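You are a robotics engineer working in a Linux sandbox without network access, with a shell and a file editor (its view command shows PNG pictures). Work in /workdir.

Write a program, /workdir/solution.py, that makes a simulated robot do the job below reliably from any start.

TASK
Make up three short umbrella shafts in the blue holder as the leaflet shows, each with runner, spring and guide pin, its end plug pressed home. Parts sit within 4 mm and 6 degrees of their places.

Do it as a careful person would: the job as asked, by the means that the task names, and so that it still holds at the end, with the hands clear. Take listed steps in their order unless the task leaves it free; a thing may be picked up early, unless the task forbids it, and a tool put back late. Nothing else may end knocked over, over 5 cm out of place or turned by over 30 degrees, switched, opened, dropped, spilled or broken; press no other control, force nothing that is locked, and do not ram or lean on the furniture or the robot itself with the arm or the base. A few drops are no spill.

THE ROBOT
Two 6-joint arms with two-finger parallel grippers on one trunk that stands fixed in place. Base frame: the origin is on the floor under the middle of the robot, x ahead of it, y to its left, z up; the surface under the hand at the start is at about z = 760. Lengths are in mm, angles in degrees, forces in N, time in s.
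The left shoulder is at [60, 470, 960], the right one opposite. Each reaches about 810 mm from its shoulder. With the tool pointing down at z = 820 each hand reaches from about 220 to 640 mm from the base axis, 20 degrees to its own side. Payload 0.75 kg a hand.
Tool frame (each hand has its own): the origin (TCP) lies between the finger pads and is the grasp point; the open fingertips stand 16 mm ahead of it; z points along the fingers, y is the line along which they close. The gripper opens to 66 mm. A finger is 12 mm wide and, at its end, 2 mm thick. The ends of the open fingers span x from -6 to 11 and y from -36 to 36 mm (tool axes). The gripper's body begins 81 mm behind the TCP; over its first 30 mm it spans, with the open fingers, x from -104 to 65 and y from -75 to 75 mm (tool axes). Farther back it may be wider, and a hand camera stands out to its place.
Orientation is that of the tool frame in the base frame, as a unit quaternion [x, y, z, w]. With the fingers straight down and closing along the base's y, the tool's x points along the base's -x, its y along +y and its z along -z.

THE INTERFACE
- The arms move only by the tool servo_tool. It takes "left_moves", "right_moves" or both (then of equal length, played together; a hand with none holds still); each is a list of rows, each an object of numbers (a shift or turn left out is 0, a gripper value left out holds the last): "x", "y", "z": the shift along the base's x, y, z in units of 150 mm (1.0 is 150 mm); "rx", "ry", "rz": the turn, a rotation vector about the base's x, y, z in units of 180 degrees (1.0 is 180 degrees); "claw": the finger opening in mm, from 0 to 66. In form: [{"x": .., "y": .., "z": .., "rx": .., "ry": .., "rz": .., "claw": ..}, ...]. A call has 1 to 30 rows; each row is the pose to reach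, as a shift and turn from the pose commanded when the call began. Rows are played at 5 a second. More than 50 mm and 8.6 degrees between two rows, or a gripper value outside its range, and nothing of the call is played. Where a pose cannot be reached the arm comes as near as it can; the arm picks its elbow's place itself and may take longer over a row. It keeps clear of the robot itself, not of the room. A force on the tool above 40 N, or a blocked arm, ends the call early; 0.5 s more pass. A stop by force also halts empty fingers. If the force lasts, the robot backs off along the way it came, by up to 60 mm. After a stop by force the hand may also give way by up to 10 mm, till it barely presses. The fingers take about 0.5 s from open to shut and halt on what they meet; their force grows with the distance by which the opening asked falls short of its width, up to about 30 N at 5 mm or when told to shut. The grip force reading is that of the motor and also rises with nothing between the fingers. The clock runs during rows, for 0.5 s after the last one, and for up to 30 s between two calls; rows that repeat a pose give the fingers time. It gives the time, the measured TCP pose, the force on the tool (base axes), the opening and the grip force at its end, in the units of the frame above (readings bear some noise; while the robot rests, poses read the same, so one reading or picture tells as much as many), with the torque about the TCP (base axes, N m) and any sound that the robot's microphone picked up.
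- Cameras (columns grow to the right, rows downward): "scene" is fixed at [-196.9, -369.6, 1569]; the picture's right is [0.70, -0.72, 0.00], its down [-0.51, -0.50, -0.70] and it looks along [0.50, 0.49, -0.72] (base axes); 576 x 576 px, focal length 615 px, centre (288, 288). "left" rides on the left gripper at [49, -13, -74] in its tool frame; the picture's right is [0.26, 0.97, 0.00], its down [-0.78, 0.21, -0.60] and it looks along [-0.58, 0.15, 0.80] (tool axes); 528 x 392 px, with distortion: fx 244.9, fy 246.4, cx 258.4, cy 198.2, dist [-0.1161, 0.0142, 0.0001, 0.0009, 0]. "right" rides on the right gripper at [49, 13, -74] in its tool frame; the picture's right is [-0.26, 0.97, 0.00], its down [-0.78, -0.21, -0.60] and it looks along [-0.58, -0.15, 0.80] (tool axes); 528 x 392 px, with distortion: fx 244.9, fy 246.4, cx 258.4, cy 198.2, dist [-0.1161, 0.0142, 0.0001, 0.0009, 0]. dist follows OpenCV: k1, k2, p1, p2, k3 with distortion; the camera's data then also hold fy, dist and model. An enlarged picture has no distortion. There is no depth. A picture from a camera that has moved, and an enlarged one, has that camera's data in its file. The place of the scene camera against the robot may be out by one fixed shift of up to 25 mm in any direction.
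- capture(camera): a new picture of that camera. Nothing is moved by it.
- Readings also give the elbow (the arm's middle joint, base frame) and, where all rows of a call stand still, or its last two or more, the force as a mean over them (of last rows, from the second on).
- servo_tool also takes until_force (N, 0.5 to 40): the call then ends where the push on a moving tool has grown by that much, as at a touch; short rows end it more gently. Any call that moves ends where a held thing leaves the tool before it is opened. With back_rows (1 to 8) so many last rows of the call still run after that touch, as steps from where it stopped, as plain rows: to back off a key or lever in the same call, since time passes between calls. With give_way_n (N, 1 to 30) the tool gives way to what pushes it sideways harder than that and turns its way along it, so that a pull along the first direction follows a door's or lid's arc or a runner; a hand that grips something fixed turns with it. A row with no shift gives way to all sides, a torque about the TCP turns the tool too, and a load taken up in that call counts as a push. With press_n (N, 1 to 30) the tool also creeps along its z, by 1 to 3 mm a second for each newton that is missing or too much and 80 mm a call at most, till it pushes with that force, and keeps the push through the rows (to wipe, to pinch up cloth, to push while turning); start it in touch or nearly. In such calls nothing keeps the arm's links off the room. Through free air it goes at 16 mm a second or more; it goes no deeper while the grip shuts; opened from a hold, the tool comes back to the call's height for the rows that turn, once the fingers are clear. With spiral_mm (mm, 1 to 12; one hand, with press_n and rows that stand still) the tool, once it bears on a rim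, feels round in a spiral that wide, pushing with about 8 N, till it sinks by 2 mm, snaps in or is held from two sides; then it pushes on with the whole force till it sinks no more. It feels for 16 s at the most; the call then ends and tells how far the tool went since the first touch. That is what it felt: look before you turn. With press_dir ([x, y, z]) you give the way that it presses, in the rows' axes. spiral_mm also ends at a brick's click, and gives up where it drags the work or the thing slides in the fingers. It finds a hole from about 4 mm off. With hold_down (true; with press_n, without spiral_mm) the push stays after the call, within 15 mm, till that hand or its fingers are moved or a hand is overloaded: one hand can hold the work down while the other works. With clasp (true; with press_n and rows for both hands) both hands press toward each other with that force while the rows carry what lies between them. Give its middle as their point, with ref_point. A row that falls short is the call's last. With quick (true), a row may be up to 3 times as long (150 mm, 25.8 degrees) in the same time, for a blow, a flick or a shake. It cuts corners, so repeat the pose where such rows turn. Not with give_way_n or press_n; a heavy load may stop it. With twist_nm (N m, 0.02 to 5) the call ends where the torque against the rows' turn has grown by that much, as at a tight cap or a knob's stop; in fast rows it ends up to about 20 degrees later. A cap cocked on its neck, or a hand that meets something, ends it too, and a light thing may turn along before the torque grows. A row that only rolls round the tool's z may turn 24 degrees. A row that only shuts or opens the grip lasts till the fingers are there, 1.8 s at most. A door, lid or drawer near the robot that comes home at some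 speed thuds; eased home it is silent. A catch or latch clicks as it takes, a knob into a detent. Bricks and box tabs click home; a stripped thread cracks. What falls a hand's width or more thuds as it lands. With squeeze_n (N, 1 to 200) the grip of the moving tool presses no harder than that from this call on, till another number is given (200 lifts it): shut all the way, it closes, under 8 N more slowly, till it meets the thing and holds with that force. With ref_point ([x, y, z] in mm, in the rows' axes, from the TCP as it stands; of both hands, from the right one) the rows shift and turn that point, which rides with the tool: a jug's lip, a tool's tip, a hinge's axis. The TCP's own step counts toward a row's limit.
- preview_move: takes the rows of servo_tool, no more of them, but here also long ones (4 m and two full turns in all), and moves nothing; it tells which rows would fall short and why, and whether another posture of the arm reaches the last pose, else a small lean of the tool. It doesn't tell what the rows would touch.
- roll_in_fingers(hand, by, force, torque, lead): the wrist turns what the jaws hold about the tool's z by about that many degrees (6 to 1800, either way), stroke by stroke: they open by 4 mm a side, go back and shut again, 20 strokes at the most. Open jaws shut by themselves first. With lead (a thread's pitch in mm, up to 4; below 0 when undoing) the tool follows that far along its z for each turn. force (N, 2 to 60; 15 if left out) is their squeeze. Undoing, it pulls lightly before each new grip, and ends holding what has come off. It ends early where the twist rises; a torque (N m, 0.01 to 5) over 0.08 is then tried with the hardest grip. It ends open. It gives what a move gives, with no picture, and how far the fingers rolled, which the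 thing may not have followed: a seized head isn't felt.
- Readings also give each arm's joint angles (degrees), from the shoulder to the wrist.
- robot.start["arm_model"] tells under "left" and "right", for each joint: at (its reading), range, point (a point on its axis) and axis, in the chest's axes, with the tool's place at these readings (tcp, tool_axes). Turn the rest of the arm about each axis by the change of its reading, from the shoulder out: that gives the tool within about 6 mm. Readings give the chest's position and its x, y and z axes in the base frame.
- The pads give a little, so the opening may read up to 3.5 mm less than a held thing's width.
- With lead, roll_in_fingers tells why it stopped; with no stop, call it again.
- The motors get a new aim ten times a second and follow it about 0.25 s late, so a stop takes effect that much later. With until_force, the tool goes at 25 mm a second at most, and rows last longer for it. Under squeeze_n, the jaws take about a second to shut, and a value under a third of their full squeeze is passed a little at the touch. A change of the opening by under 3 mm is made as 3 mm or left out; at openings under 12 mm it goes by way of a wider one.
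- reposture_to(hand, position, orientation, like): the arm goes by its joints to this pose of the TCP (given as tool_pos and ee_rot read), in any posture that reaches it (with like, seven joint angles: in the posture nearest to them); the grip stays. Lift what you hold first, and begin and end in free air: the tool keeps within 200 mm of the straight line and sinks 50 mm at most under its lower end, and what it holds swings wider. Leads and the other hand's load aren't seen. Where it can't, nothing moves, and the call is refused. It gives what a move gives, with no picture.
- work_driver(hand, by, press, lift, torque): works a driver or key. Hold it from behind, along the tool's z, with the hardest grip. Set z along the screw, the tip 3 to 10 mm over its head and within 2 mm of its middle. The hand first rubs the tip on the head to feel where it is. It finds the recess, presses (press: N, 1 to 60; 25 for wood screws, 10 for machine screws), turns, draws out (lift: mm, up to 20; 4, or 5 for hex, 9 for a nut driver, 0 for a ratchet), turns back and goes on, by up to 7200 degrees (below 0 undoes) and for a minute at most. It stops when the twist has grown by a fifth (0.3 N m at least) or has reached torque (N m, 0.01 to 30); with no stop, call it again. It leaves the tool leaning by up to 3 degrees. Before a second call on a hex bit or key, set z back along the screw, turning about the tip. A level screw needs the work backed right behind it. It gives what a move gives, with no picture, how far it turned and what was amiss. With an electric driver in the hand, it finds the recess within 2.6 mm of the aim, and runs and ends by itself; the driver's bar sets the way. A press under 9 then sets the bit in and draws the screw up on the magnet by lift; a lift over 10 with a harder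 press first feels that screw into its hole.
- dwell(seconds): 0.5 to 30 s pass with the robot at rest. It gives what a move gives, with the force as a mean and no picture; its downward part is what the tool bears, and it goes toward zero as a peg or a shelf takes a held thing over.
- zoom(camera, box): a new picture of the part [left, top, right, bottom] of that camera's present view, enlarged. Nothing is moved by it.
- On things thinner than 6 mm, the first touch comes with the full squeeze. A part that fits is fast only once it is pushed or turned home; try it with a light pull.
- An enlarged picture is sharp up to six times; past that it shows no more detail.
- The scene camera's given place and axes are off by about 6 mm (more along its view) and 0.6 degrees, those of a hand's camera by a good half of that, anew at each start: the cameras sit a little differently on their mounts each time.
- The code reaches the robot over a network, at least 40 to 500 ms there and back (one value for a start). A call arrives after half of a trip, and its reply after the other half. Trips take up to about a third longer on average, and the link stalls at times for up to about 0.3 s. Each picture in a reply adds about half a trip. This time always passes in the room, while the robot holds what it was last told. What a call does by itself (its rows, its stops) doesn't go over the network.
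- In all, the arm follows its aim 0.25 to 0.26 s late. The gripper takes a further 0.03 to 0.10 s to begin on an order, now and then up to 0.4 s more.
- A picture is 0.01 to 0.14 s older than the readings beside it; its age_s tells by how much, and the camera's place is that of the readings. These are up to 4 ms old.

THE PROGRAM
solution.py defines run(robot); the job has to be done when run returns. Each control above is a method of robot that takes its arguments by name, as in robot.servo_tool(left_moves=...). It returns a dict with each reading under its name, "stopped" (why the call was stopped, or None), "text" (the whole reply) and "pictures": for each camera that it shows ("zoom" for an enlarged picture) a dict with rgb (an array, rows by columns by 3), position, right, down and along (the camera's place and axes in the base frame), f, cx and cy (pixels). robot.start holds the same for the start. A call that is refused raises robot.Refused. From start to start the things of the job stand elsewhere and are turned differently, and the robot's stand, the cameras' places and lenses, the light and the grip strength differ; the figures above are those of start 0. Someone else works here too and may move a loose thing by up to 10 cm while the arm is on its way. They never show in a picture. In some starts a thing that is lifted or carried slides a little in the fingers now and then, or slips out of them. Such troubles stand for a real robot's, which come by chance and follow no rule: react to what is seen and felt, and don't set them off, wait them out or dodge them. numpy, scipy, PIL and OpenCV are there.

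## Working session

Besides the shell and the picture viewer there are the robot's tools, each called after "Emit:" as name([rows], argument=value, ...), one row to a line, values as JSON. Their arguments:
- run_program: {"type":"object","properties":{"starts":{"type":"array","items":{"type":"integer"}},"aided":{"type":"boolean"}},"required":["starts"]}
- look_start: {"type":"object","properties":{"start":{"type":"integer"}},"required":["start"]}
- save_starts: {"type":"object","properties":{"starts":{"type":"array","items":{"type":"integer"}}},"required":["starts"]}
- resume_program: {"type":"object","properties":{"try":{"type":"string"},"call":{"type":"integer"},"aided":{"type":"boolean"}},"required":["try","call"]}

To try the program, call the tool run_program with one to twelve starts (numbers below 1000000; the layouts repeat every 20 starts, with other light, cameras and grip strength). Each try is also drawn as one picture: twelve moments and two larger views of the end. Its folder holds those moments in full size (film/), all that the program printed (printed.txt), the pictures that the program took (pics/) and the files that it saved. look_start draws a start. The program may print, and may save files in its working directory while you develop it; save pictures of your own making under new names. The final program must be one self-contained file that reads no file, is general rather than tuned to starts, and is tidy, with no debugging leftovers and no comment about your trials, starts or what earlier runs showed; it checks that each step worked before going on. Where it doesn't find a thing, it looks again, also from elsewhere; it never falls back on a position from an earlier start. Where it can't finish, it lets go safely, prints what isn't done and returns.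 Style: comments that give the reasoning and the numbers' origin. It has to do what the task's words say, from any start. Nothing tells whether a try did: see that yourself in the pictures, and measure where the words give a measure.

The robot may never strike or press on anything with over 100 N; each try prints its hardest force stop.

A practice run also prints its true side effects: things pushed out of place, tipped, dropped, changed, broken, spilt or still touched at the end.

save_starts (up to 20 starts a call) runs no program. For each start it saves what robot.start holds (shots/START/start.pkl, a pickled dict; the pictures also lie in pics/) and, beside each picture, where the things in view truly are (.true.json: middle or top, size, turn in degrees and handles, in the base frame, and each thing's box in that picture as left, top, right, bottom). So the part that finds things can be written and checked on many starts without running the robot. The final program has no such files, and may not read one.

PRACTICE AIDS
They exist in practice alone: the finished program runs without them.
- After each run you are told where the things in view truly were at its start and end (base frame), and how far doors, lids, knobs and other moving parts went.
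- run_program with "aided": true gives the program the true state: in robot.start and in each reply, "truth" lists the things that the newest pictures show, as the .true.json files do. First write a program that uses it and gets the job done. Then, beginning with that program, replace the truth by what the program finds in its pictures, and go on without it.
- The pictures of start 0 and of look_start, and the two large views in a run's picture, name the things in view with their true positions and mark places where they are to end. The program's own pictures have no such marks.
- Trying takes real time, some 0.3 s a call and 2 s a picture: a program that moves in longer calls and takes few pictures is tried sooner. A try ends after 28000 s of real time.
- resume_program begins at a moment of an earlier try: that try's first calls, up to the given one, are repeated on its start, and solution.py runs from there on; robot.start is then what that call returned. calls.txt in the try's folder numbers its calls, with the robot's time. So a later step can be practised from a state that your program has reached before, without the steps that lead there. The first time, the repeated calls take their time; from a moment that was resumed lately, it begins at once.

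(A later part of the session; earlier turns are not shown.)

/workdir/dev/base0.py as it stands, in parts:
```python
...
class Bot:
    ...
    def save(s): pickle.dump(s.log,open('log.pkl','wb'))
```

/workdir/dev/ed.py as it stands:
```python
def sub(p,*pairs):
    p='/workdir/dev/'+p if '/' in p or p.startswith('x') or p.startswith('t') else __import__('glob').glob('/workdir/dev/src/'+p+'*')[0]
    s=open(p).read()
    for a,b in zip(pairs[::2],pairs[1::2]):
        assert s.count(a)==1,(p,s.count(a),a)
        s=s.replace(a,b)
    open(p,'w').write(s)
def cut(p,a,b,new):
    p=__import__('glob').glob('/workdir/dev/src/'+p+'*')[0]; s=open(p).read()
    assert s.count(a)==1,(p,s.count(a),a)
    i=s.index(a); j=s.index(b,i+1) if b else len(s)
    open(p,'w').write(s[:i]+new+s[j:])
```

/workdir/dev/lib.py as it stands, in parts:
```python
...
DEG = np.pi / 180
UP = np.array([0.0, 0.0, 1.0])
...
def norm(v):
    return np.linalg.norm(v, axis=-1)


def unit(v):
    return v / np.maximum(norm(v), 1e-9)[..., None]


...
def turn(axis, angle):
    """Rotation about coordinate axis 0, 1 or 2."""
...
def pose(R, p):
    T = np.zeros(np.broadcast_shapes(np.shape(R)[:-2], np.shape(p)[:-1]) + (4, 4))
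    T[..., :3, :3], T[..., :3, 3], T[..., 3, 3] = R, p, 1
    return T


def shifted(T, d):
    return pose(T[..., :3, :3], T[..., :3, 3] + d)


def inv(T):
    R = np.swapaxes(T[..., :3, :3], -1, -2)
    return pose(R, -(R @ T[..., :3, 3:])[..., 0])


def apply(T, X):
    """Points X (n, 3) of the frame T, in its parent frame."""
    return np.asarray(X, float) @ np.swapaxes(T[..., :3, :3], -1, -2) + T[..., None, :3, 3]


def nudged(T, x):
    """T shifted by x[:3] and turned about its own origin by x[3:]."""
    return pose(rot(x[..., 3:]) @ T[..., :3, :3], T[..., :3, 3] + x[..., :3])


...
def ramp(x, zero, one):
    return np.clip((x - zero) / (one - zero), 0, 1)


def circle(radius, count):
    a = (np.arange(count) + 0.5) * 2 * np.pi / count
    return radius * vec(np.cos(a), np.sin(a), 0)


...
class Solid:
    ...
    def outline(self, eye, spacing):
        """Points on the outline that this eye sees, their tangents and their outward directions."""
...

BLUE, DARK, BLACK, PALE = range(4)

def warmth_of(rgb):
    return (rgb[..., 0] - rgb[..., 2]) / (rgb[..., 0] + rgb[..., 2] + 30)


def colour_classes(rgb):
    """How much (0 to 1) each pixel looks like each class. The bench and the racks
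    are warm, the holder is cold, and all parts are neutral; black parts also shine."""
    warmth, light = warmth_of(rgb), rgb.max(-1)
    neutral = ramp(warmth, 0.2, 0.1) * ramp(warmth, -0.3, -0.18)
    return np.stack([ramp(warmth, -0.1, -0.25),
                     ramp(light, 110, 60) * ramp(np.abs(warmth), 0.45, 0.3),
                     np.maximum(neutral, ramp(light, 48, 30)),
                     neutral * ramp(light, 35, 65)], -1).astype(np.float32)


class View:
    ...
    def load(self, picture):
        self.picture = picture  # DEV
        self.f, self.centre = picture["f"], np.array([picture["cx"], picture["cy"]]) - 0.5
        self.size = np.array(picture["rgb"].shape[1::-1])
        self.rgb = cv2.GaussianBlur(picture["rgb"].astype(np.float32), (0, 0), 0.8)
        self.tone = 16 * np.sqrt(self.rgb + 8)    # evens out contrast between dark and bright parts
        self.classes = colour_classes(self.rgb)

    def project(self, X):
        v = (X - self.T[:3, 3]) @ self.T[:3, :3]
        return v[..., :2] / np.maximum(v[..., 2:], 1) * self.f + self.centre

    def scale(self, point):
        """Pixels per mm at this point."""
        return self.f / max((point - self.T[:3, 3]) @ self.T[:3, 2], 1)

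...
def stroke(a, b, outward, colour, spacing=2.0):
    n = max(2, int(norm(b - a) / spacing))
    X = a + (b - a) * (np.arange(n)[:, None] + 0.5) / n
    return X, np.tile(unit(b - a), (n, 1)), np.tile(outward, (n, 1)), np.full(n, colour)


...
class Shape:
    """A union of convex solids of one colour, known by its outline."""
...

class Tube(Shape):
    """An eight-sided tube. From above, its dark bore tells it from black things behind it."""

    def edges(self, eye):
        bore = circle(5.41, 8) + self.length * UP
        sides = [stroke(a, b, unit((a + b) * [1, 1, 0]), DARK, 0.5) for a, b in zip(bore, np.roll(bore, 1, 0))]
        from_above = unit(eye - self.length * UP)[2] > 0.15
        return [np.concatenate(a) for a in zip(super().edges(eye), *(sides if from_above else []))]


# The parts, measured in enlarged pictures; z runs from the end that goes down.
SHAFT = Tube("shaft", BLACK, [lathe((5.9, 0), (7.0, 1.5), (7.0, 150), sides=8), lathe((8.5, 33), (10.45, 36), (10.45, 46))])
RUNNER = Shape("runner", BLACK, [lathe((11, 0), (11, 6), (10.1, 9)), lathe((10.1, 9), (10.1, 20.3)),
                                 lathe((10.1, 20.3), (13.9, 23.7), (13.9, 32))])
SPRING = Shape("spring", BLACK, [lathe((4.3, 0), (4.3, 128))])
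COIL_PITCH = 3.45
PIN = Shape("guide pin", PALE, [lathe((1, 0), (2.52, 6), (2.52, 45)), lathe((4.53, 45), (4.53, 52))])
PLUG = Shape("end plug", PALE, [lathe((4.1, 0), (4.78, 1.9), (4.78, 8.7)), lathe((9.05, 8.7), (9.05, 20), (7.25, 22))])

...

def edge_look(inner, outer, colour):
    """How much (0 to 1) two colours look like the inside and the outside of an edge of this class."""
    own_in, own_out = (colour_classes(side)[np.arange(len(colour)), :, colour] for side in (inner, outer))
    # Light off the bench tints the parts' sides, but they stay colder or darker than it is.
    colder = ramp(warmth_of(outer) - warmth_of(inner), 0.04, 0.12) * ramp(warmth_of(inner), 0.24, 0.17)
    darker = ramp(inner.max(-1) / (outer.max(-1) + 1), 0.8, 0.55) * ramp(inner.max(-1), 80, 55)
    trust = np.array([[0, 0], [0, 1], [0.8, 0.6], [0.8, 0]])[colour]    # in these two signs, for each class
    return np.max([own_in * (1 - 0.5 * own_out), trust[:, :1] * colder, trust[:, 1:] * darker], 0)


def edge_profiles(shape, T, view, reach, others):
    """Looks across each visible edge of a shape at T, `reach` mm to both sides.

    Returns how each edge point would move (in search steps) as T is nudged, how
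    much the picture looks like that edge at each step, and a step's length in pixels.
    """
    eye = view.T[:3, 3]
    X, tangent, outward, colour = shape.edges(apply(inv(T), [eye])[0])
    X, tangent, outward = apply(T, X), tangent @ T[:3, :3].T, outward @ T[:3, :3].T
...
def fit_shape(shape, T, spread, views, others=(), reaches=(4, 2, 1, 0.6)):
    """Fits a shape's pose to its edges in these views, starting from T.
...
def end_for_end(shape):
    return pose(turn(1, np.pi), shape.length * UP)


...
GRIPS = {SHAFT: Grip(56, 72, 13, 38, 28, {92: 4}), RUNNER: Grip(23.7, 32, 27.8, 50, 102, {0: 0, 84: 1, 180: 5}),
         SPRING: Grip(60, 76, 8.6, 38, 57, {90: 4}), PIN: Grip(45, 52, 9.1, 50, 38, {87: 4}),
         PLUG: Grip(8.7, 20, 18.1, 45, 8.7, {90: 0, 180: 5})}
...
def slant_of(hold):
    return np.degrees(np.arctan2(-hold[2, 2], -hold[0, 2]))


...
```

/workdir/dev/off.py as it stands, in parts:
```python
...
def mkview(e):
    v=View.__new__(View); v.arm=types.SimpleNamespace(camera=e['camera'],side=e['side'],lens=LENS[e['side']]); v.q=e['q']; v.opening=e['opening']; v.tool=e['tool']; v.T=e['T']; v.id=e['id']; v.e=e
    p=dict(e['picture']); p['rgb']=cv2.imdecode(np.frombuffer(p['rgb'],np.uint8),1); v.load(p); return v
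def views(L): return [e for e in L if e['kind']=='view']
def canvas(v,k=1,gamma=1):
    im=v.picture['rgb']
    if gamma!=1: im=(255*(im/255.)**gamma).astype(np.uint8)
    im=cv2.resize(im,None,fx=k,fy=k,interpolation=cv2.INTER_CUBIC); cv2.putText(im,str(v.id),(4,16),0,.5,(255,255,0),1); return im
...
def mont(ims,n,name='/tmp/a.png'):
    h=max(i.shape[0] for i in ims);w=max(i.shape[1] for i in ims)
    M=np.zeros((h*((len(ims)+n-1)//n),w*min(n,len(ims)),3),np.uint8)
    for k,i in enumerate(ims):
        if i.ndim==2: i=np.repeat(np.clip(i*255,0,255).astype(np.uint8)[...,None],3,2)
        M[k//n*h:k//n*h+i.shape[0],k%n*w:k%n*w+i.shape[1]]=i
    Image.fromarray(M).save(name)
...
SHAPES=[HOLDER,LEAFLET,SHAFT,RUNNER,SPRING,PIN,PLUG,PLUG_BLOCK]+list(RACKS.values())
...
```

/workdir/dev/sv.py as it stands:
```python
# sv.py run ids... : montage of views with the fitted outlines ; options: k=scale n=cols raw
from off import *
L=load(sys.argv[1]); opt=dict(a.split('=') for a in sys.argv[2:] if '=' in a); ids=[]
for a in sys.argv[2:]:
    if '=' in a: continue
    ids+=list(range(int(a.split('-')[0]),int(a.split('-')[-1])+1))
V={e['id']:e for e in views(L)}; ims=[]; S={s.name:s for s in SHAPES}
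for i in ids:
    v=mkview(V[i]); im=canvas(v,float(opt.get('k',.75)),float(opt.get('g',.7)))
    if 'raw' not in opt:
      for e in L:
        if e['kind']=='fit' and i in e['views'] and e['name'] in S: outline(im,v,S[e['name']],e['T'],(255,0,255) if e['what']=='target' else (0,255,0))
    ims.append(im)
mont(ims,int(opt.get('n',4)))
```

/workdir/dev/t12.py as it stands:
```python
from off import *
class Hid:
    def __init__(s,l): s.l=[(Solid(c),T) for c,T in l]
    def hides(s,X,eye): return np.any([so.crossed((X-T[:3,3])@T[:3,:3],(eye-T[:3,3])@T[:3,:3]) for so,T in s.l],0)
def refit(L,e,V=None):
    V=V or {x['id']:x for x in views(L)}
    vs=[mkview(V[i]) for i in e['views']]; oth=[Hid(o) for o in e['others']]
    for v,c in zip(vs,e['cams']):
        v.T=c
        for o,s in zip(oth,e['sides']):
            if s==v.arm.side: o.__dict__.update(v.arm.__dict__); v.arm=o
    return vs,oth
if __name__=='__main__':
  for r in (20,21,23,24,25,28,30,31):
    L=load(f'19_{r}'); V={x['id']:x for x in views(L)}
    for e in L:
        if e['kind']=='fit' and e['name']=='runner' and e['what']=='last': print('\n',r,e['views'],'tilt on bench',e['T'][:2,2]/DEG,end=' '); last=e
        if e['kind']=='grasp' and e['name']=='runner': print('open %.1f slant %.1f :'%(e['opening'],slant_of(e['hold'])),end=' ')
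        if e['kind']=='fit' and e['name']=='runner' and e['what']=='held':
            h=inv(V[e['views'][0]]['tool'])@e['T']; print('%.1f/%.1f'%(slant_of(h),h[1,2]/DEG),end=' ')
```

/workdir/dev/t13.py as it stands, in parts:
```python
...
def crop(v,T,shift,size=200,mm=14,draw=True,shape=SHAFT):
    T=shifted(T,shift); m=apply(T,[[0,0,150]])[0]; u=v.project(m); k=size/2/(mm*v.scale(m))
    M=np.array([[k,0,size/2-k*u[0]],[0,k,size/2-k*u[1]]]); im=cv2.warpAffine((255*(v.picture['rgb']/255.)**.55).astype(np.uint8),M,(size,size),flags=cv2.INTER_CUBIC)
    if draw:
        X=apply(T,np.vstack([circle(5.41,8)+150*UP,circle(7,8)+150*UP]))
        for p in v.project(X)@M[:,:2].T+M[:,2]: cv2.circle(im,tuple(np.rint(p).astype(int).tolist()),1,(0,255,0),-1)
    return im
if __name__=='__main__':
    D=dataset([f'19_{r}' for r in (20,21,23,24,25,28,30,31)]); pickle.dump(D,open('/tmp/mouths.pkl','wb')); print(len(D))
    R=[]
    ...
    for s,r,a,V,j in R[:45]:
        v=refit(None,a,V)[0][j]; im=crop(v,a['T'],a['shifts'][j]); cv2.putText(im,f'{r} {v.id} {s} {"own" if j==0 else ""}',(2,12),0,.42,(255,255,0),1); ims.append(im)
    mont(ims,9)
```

View /tmp/a.png

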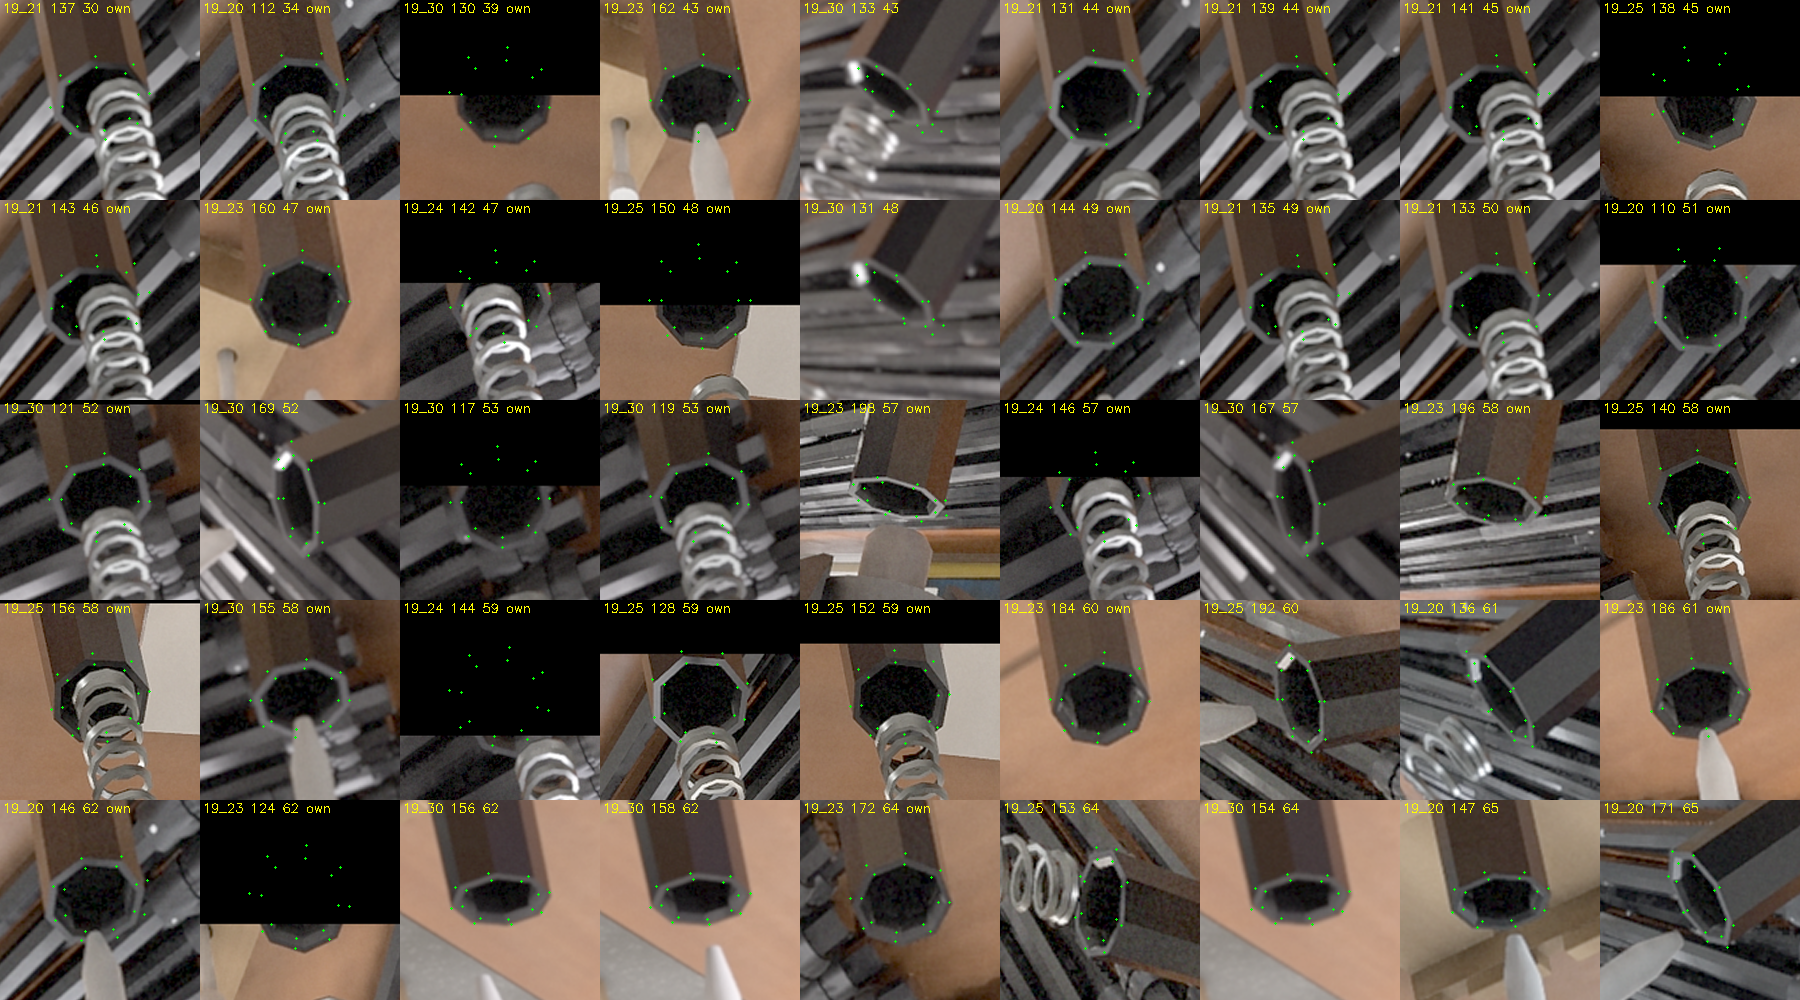

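```bash
cd /workdir/dev && python3 - <<'E'
from ed import *
sub('30',"BLUE, DARK, BLACK, PALE = range(4)","BLUE, DARK, BLACK, PALE, HOLE, ANY = range(6)",
"                     neutral * ramp(light, 35, 65)], -1)","                     neutral * ramp(light, 35, 65), 0 * light, 0 * light + 1], -1)")
sub('35',"trust = np.array([[0, 0], [0, 1], [0.8, 0.6], [0.8, 0]])[colour]","trust = np.array([[0, 0], [0, 1], [0.8, 0.6], [0.8, 0], [0, 1], [0, 0]])[colour]")
cut('33',"class Tube(Shape):","# The parts, measured",'''class TubeEnd(Shape):
    """The top of a standing, eight-sided shaft. It may be seen against black things, and
    mirrors the bench, so it is known by its bore, its rim and all its creases instead."""

    def edges(self, eye):
        strokes = []
        for a, b in zip(circle(1, 8), np.roll(circle(1, 8), 1, 0)):
            strokes += [stroke(r * a + self.length * UP, r * b + self.length * UP, unit(a + b), colour, spacing)
                        for r, colour, spacing in ((5.41, HOLE, 0.35), (7.0, ANY, 0.7))]
            if unit(eye[:2]) @ a[:2] > -0.3:
                strokes.append(stroke(7 * a + (self.length - 20) * UP, 7 * a + self.length * UP, a, ANY, 1.2))
        return [np.concatenate(a) for a in zip(*strokes)]


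''')
sub('33','SHAFT = Tube("shaft"','SHAFT = Shape("shaft"',"RUNNER = Shape(",'SHAFT_TOP = TubeEnd("shaft", ANY, SHAFT.solids)\nRUNNER = Shape(')
E
cat > t14.py <<'E'
from t13 import *
D=pickle.load(open('/tmp/mouths.pkl','rb')); R=[]; t=time.time()
for r,a,b,V in D:
    vs,oth=refit(None,a,V)
    for j,v in enumerate(vs):
        if a['shares'].split('/')[j]=='-': continue
        T0=shifted(a['T'],a['shifts'][j]); ex=unit(np.cross(UP,v.T[:3,3]-T0[:3,3])); ey=np.cross(ex,unit(v.T[:3,3]-apply(T0,[[0,0,150]])[0]))
        F=[fit_shape(SHAFT_TOP,shifted(T0,ex*dx+ey*dy)@pose(turn(2,s*DEG),np.zeros(3)),[1.5,1.5,1.5,.002,.002,.2],[v],oth,(2,1,.6)) for dx,dy,s in ((0,0,0),(1.2,0,15),(-1.2,0,-15),(0,1,22))]
        f=max(F,key=lambda f:f.support); d=apply(f.T,[[0,0,150]])[0]-apply(T0,[[0,0,150]])[0]
        R.append((np.hypot(d@ex,d@ey),r,v.id,j,f.T,f.share,f.support,b['name'],crop(v,f.T,0)))
pickle.dump(R,open('/tmp/gt.pkl','wb')); print(time.time()-t,np.percentile([x[0] for x in R],[50,80,90,95]),np.percentile([x[5] for x in R],[2,5,20,50]))
R.sort(key=lambda x:-x[0]); ims=[]
for e,r,i,j,T,s,su,n,im in R[:27]+sorted(R,key=lambda x:x[5])[:9]:
    im=im.copy(); cv2.putText(im,f'{r[3:]} {i} e{e:.1f} s{s:.2f} {su:.0f}',(2,12),0,.42,(255,255,0),1); ims.append(im)
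mont(ims,9)
E
python3 t14.py
```

```text
27.786505699157715 [0.08 0.42 0.74 1.11] [0.49 0.53 0.58 0.64]
```

View /tmp/a.png

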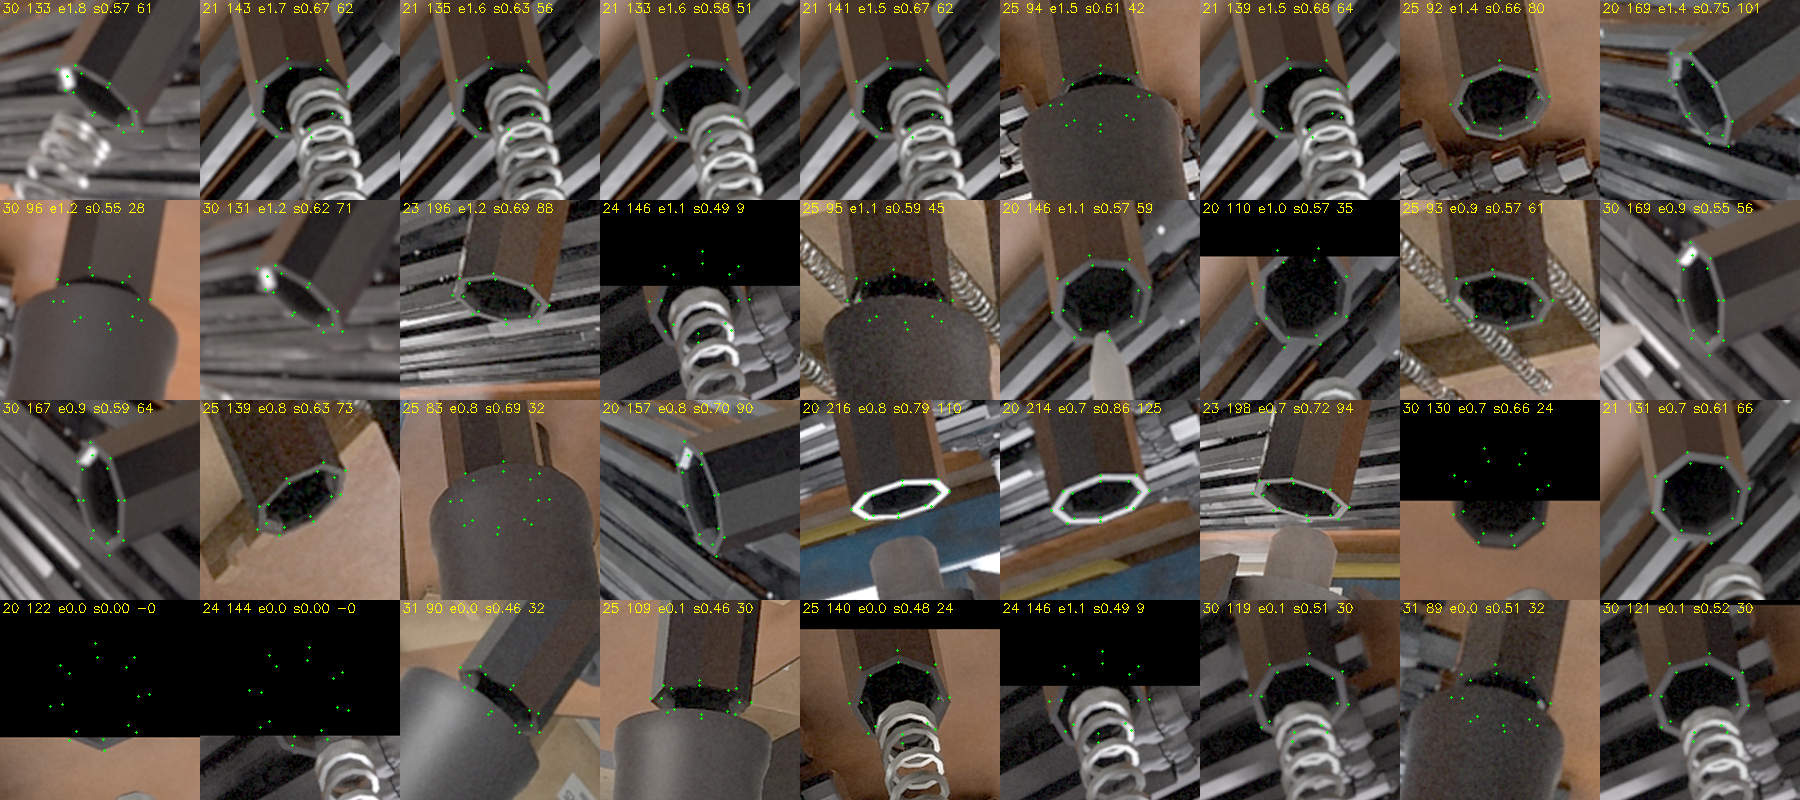

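```bash
cd /workdir/dev && python3 - <<'E'
from ed import *
sub('30',", 0 * light, 0 * light + 1], -1)","], -1)")
cut('35',"def edge_look(","def edge_profiles",'''def edge_look(inner, outer, colour):
    """How much (0 to 1) two colours look like the inside and the outside of an edge of this class."""
    # Light off the bench tints the parts' sides, but they stay colder or darker than it is.
    colder = ramp(warmth_of(outer) - warmth_of(inner), 0.04, 0.12) * ramp(warmth_of(inner), 0.24, 0.17)
    darker = ramp(inner.max(-1) / (outer.max(-1) + 1), 0.8, 0.55) * ramp(inner.max(-1), 80, 55)
    signs = np.dstack([colour_classes(inner) * (1 - 0.5 * colour_classes(outer)), colder, darker, np.ones_like(darker)])
    trust = np.c_[np.eye(6, 4), [[0, 0, 0], [0, 1, 0], [0.8, 0.6, 0], [0.8, 0, 0], [0, 1, 0], [0, 0, 0.8]]]
    return (signs * trust[colour, None]).max(-1)


''')
E
python3 t14.py; cat > t15.py <<'E'
from t13 import *
D=pickle.load(open('/tmp/mouths.pkl','rb')); G={(x[1],x[2]):x for x in pickle.load(open('/tmp/gt.pkl','rb'))}
rng=np.random.default_rng(1); doubt=float(sys.argv[1]); E=[]; t=time.time(); ims=[]
reaches=eval(sys.argv[2]); spins=eval(sys.argv[3])
for r,a,b,V in D:
    vs,oth=refit(None,a,V)
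    g=G[r,vs[1].id][4]; T0=pose(g[:3,:3],a['T'][:3,3])
    T0=nudged(T0,np.r_[0,0,0,rng.normal(0,doubt*.4/150,2),rng.uniform(-.4,.4) if doubt>3 else rng.normal(0,.05)])
    f=max((fit_shape(SHAFT_TOP,T,[.3]*3+[.004*doubt]*2+[.2],vs,oth,reaches) for T in T0@pose(turn(2,np.radians(spins)),np.zeros(3))),key=lambda f:f.support)
    for j,v in enumerate(vs):
        if (r,v.id) not in G or G[r,v.id][6]<40: continue
        ex=unit(np.cross(UP,v.T[:3,3]-T0[:3,3])); ey=np.cross(ex,unit(v.T[:3,3]-apply(T0,[[0,0,150]])[0]))
        d=apply(f.T,[[0,0,150]])[0]+f.shifts[j]-apply(G[r,v.id][4],[[0,0,150]])[0]; E.append((abs(d@ex),abs(d@ey),f.hits[j].mean()))
        if abs(d@ex)>.6:
            im=crop(v,f.T,f.shifts[j]); cv2.putText(im,f'{r[3:]} {v.id} e{d@ex:.1f} s{f.hits[j].mean():.2f} {G[r,v.id][5]:.2f}',(2,12),0,.42,(255,255,0),1); ims+=[im,G[r,v.id][-1]]
E=np.array(E); print(sys.argv[1:],len(E),'%.0fs'%(time.time()-t),np.percentile(E[:,0],[50,80,90,95,99]),np.percentile(E[:,1],[50,80,90,95,99]),np.percentile(E[:,2],[1,5,50]))
if ims: mont(ims[:32],8)
E
python3 t15.py 4 "(7,4,2,1,.6)[-4:]" "[0,15,-15]" & sleep 1; python3 t15.py 1.5 "(2,1,.6)" "[0]";  python3 t15.py 1.5 "(2,2,1,.6)" "[0,15,-15]"; wait
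```

```text
29.00717830657959 [0.1  0.42 0.74 1.13] [0.54 0.59 0.63 0.69]
['1.5', '(2,1,.6)', '[0]'] 216 11s [0.03 0.05 0.07 0.09 0.18] [0.01 0.03 0.07 0.11 0.56] [0.56 0.58 0.69]
['4', '(7,4,2,1,.6)[-4:]', '[0,15,-15]'] 216 28s [0.03 0.05 0.07 0.09 0.23] [0.01 0.03 0.06 0.17 0.83] [0.57 0.58 0.69]
['1.5', '(2,2,1,.6)', '[0,15,-15]'] 216 28s [0.03 0.05 0.07 0.08 0.1 ] [0.01 0.03 0.06 0.2  0.48] [0.57 0.59 0.69]
```

```bash
cd /workdir/dev && cat > t16.py <<'E'
from t13 import *
S={s.name:s for s in SHAPES}; R=[]; M={'missing':[], 'inside':[]}
for r in [f'19_{r}' for r in (20,21,23,24,25,28,30,31)]:
    L=load(r); V={x['id']:x for x in views(L)}; F=[e for e in L if e['kind']=='fit']
    for a,b in zip(F,F[1:]):
        if a['what']!='target': continue
        miss=r in('19_28','19_31') and a['views'][0]>(100 if r=='19_28' else 116)
        if a['name']=='shaft' and (miss or (inv(a['T'])@b['T'])[2,3]<148):
            vs,oth=refit(None,a,V); f=fit_shape(SHAFT_TOP,a['T'],[.3]*3+[.006]*2+[.2],vs,oth,(2,1,.6))
            M['missing' if miss else 'inside'].append([min(h.mean() if len(h) else 0 for h in f.hits),min(h.sum() for h in f.hits),f.share])
        for j,s in enumerate(b['shares'].split('/')):
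            if s!='-' and not miss: R.append((b['name'],int(s),r,b,{i:V[i] for i in b['views']},j))
for k,m in M.items(): print(k,np.percentile(m,[0,5,20,50,80,95,100],axis=0).T)
R.sort(key=lambda x:x[1]); ims=[]
for n in ('shaft','spring','guide pin','end plug'):
  for _,s,r,b,V,j in [x for x in R if x[0]==n][:18:2]:
    v=refit(None,b,V)[0][j]; T=shifted(b['T'],b['shifts'][j]); m=T[:3,3]+6*T[:3,2]; u=v.project(m); size=210; k=size/2/(15*v.scale(m))
    A=np.array([[k,0,size/2-k*u[0]],[0,k,size/2-k*u[1]]]); im=cv2.warpAffine((255*(v.picture['rgb']/255.)**.55).astype(np.uint8),A,(size,size),flags=cv2.INTER_CUBIC)
    X=apply(T,S[n].edges(apply(inv(T),[v.T[:3,3]])[0])[0])
    for p in v.project(X)@A[:,:2].T+A[:,2]: cv2.circle(im,tuple(np.rint(p).astype(int).tolist()),0,(0,255,0),-1)
    cv2.putText(im,f'{r} {v.id} {s} {"own" if j==0 else ""}',(2,12),0,.42,(255,255,0),1); ims.append(im)
mont(ims,9)
E
python3 t16.py
```

```text
missing [[ 0.    0.    0.    0.01  0.09  0.15  0.22]
 [ 0.    0.    0.    1.35  9.04 19.86 25.44]
 [ 0.01  0.02  0.03  0.08  0.15  0.19  0.26]]
inside [[  0.28   0.47   0.56   0.66   0.77   0.87   0.94]
 [ 14.    15.38  29.22  49.15  92.04 123.69 133.8 ]
 [  0.37   0.57   0.62   0.71   0.8    0.91   0.95]]
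```

View /tmp/a.png

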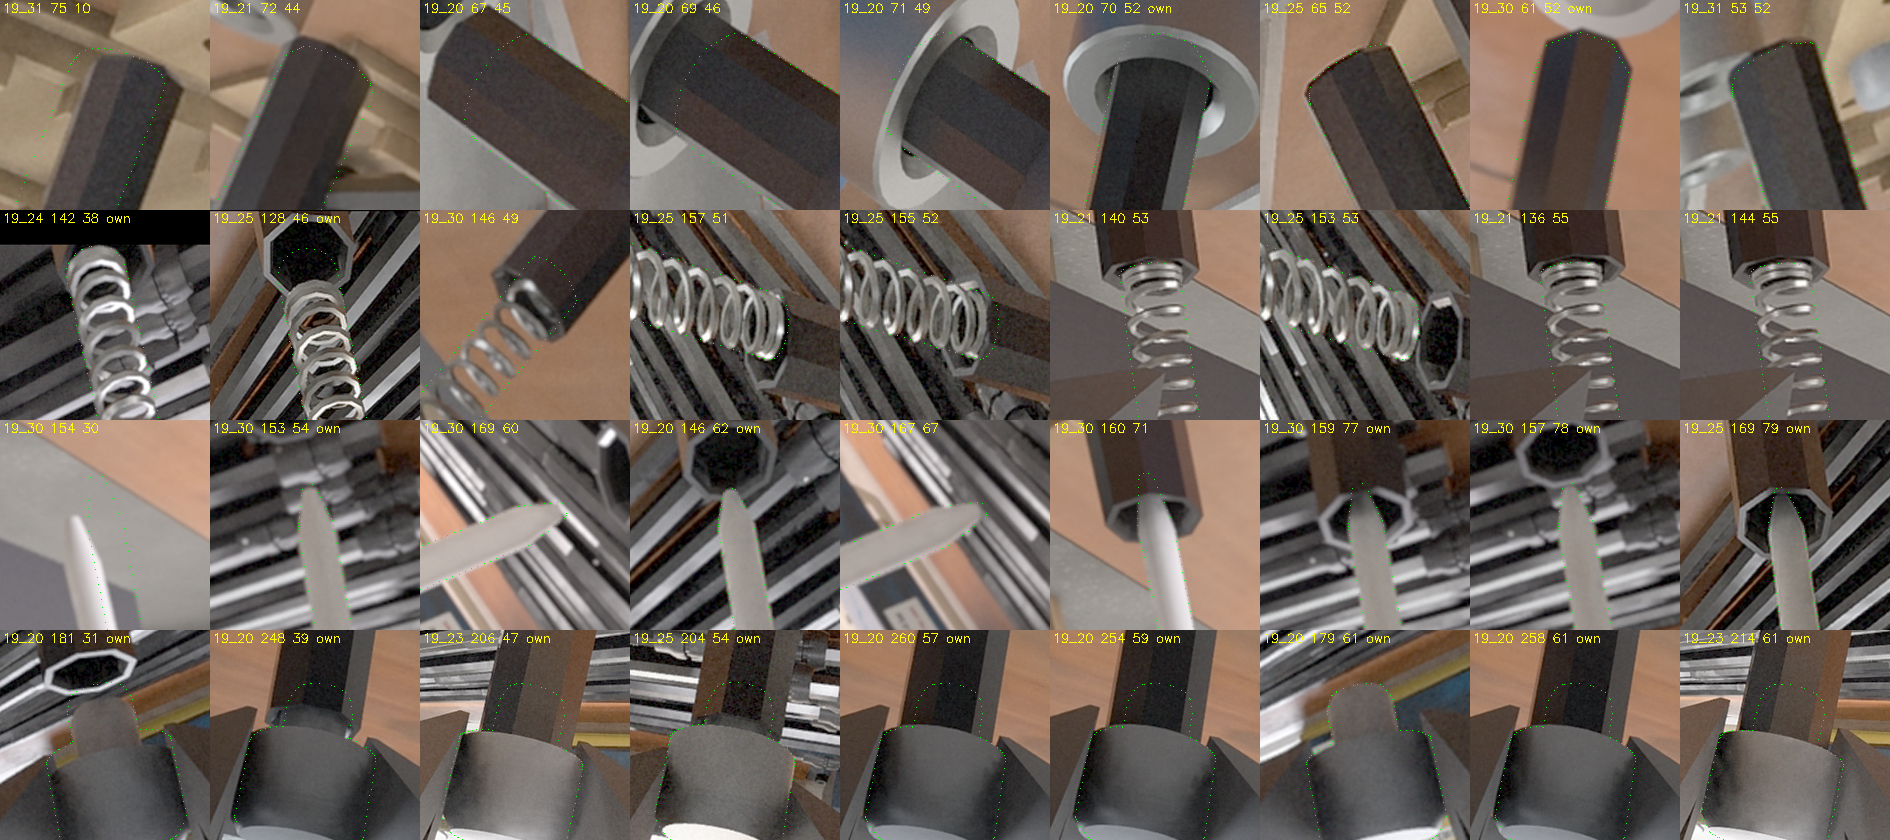

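```bash
cd /workdir/dev && grep -A9 "present shaft 2" ../runs/019_start20/say.txt | cut -c1-140; grep -A6 "present shaft 2" ../runs/019_start31/say.txt | cut -c1-140; grep -h moved ../runs/019_start*/say.txt | python3 -c "
import sys,re,numpy as np
for l in sys.stdin:
    m=re.findall(r'\[(.*?)\]',l); a=np.array(eval(m[0])); b=np.array(eval(m[1]))
    if np.linalg.norm(a)>2.8 or np.linalg.norm(b)>4: print(l.strip()[:130])"
python3 - <<'E'
from t13 import *
L=load('19_20'); V={e['id']:e for e in views(L)}; ims=[]
for i in (63,64,65,66):
    v=mkview(V[i]); im=canvas(v,.85,.7)
    for e in L:
        if e['kind']=='fit' and i in e['views'] and e['name']=='shaft': outline(im,v,SHAFT,e['T'])
    ims.append(im)
top=np.hstack(ims); ims=[]
for r in (20,23,25,30):
    L=load(f'19_{r}'); V={e['id']:e for e in views(L)}
    for e in L:
        if e['kind']=='tag' and e['tag'].startswith('peek'):
            v=mkview(V[e['view']]); im=crop(v,e['T'],0,size=180,mm=11,draw=False); cv2.putText(im,f"{r} {e['tag'][5:]} {np.degrees(np.arcsin(unit(v.T[:3,3]-apply(e['T'],[[0,0,150]])[0])[2])):.0f}",(2,12),0,.42,(255,255,0),1); ims.append(im)
mont(ims,10); b=np.array(Image.open('/tmp/a.png')); Image.fromarray(np.vstack([top[:,:1790],b[:,:1790]])).save('/tmp/a.png')
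E
```

```text
195 514s present shaft 2 [-72.8,221.5,20.1] [-0.1,-1.0,0.0] 0.6 left
207 542s    v66 88/66 42/45 moved [8.8,0.7,-2.7] [-0.9,0.5] mouth [0.0,0.0,0.0] off [8.3,-1.0] 15.1
210 545s    v68 82/57 48/46 moved [0.4,0.4,-0.3] [0.2,-0.7] mouth [-0.0,-0.0,0.0] off [0.1,0.5] 3.7
216 552s    settled True [0.1,0.2] 2.1
217 554s    poked [0.6,-0.4] -6.1
219 556s    v70 84/59 52/49 moved [0.0,0.6,-0.1] [0.4,-0.1] mouth [-0.0,-0.0,0.0] off [0.6,0.1] -6.3
220 558s    led [0.7,0.2] -21.0 [-0.5,-0.5,0.2]
221 561s    led [2.5,-1.3] -21.2 [-3.1,2.4,5.2]
222 563s    led [2.6,-1.2] -21.2 [-1.2,0.6,5.0]
232 584s present runner 0 [-78.7,-106.1,16.5] [0.0,0.0,1.0] 0.1 right
234 665s present shaft 2 [-133.1,262.8,10.4] [0.1,-1.0,0.0] 2.9 left
234 685s   shift 8.9
246 720s    v74 88/60 68/10 moved [-7.2,-1.8,2.2] [-1.2,1.8] mouth [-0.0,-0.0,0.0] off [-6.2,-3.3] 20.2
249 724s    v76 87/60 56/66 moved [-2.0,-1.1,0.6] [0.9,-1.7] mouth [-0.0,-0.0,0.0] off [-1.6,-1.1] 7.3
252 727s    v78 91/61 54/54 moved [-0.5,0.0,0.4] [-0.4,0.7] mouth [-0.0,-0.0,0.0] off [-0.8,-1.3] 5.9
266 743s    settled False [-0.4,-0.2] 2.4
267 744s    poked [-0.3,0.5] -6.1
207 542s    v66 88/66 42/45 moved [8.8,0.7,-2.7] [-0.9,0.5] mouth [0.0,0.0,0.0] off [8.3,-1.0] 15.1
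245 623s    v77 80/77 80/65 moved [-0.2,-0.1,-2.8] [2.1,1.3] mouth [0.2,-0.1,0.0] off [0.4,1.2] 15.4Traceback (most recent call last):
  File "<string>", line 4, in <module>
    m=re.findall(r'\[(.*?)\]',l); a=np.array(eval(m[0])); b=np.array(eval(m[1]))
                                                  ~^^^
IndexError: list index out of range
```

View /tmp/a.png

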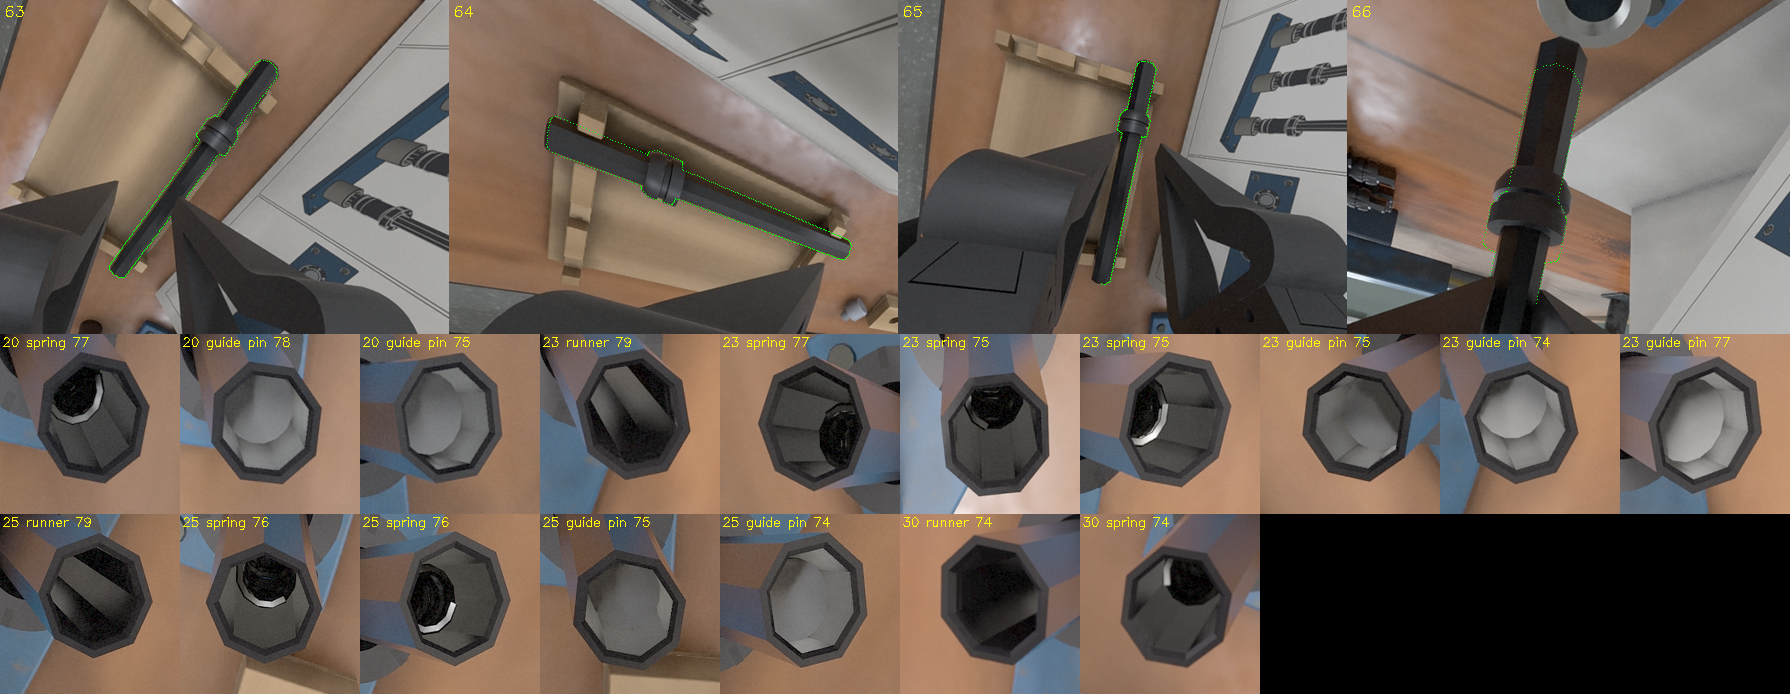

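```bash
cd /workdir/dev && cat > t17.py <<'E'
from t13 import *
for r in sys.argv[1:]:
    L=load(r); V={x['id']:x for x in views(L)}; H=None; out=[]
    for e in L+[dict(kind='grasp',hold=None,name='')]:
        if e['kind']=='grasp':
            if H is not None and h is not None:
                z=(GRIPS[S].low+GRIPS[S].high)/2; a,b=apply(H,[[0,0,z]])[0],apply(h,[[0,0,z]])[0]
                if norm(a-b)>2.5 or abs(slant_of(H)-slant_of(h))>4: print(r,name,vid,a,b,'%.0f %.0f'%(slant_of(H),slant_of(h)),ops)
            H,name,h,ops=e['hold'],e['name'],None,[]
            if H is None: break
            S={s.name:s for s in SHAPES}[name]
            if S is SPRING and H[0,2]>0: H=H@end_for_end(SPRING)
        if e['kind']=='move' and H is not None and e['claw']==0 and len(ops)<8: ops.append(e['reply'][e['side']+'_opening'])
        if e['kind']=='fit' and e['what']=='held': h=inv(V[e['views'][0]]['tool'])@e['T']; vid=e['views'][0]
E
python3 t17.py 19_{20,21,23,24,25,28,30,31} 16_22; python3 sv.py 19_23 35-41 k=.8 n=4
```

```text
19_20 shaft 70 [ 0.77 -0.54  7.73] [-1.71  0.11 17.08] 34 34 [12.2, 11.8, 11.8, 11.8, 11.8, 11.8, 11.8, 11.8]
19_20 runner 81 [-0.   -0.76  7.83] [2.39 0.27 9.41] 54 57 [24.6, 24.6, 24.6, 24.6, 24.6, 24.6, 24.6, 24.6]
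19_21 runner 124 [1.89 0.02 8.59] [ 4.21 -0.67  9.73] 46 48 [24.6, 24.6, 24.4, 24.4, 24.4, 24.4, 24.4, 24.4]
19_21 spring 143 [ 0.5  -0.69  6.5 ] [ 1.45 -0.8   3.85] 46 46 [6.8, 6.8, 6.8, 6.8, 6.8, 6.8, 6.8, 6.8]
19_23 end plug 214 [ 1.51 -1.09 10.08] [1.14 0.71 7.13] 40 42 [16.4, 16.4, 16.4, 16.4, 16.4, 16.4, 16.4, 16.4]
19_24 spring 146 [2.31 0.63 7.44] [ 3.38 -0.63  5.41] 34 34 [6.8, 6.8, 6.8, 6.8, 6.8, 6.8, 6.8, 6.8]
19_25 spring 130 [ 1.83 -0.26  6.6 ] [ 6.1  -0.13  7.63] 40 40 [6.8, 6.8, 6.8, 6.8, 6.8, 6.8, 6.8, 6.8]
19_28 runner 110 [2.64 1.46 7.67] [3.87 0.28 7.59] 46 50 [26.4, 26.4, 26.4, 26.4, 26.4, 26.4, 26.4, 26.4]
19_28 runner 132 [ 2.95 -0.32  9.19] [ 5.74  0.13 10.58] 46 47 [24.6, 24.4, 24.4, 24.4, 24.4, 24.4, 24.4, 24.4]
19_31 shaft 80 [-2.76  0.19 11.52] [-1.01  0.2   1.37] 34 34 [12.0, 12.0, 12.0, 12.0, 12.0, 12.0, 12.0, 12.0]
16_22 shaft 68 [0.58 0.22 6.77] [ 0.57 -0.21  4.19] 40 37 [11.9, 11.9, 11.9, 11.9, 11.9, 11.9, 11.9, 11.9]
16_22 shaft 79 [1.97 0.53 7.03] [1.62 0.03 4.31] 34 34 [11.9, 11.9, 11.9, 11.9, 11.9, 11.9, 11.9, 11.9]
```

View /tmp/a.png

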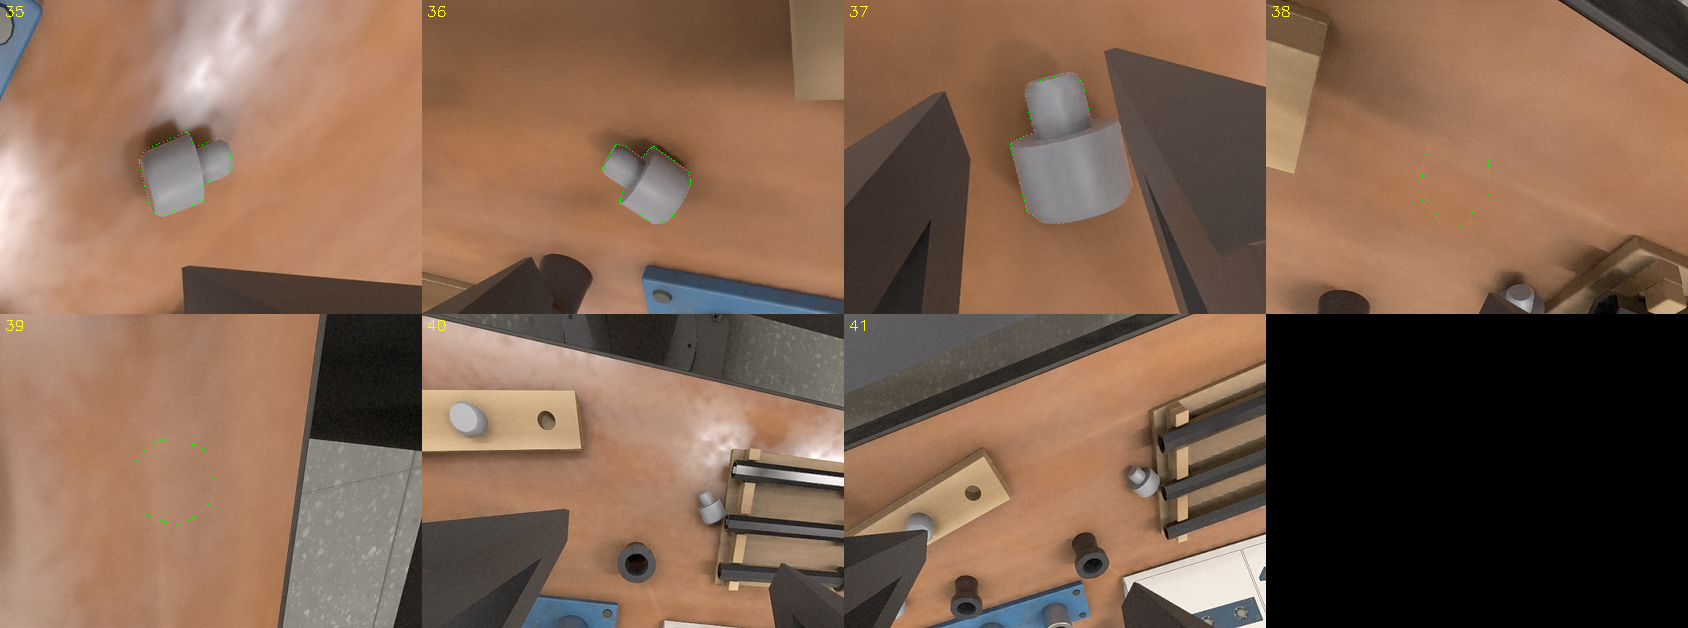

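```bash
cd /workdir/dev && python3 - <<'E'
from t13 import *
L=load('19_23'); i=[k for k,e in enumerate(L) if e['kind']=='grasp'][0]
for e in L[i-8:i+3]:
    if e['kind']=='move': r=e['reply']; print(e['call'],r['t'],e['side'],e['T'][:3,3],e['T'][:3,2],e['T'][:3,1],e['claw'],r[e['side']+'_opening'],r[e['side']+'_force'])
    if e['kind']=='grasp': print(e['hold'])
L=load('19_31')
for e in L:
    if e['kind']=='fit' and e['views'][0] in (71,73): print(e['what'],e['shares'],e['before'][:3,3],e['T'][:3,3],e['T'][:3,2],e['shifts'])
E
python3 sv.py 19_31 71-73 k=1.1 n=4; ls ../runs/019_start23/film
```

```text
98 361.7 right [-79.1  -97.92  54.07] [-0.21 -0.28 -0.94] [-0.81  0.58  0.01] 19.6 19.9 [-0.7, -0.4, 0.0]
100 364.6 right [-79.75 -97.5   26.16] [-0.2  -0.28 -0.94] [-0.81  0.58  0.  ] 19.6 19.9 [0.7, 1.3, -2.1]
101 366.6 right [-79.53 -97.44  19.68] [-0.2  -0.28 -0.94] [-0.81  0.58  0.  ] 19.6 19.9 [1.7, 1.4, -0.8]
102 368.4 right [-79.52 -97.44  19.87] [-0.2  -0.28 -0.94] [-0.81  0.58  0.  ] 0.0 0.0 [1.5, 1.7, -0.4]
[[-0.34 -0.   -0.94  5.45]
 [-0.    1.   -0.   -0.57]
 [ 0.94  0.   -0.34 13.97]
 [ 0.    0.    0.    1.  ]]
103 370.2 right [-79.52 -97.44  19.87] [-0.2  -0.28 -0.94] [-0.81  0.58  0.  ] 19.6 19.9 [1.5, 0.6, -1.4]
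104 372.9 right [-80.58 -96.74  53.93] [-0.2  -0.28 -0.94] [-0.81  0.58  0.  ] 19.6 19.9 [1.6, 2.8, -0.9]
locate 76/37 [-135.21  335.37    4.78] [-140.37  337.45   10.32] [ 0.1 -1.   0. ] [[ 0.17 -0.06  0.65]
 [-0.31 -0.01 -0.47]]
last 27 [-140.37  337.45   10.32] [-139.62  338.82   10.55] [ 0.1 -1.   0. ] [[0. 0. 0.]]
00_0s.png
01_50s.png
02_115s.png
03_167s.png
04_245s.png
05_428s.png
06_604s.png
07_937s.png
08_1102s.png
09_1289s.png
10_1595s.png
11_1830s.png
```

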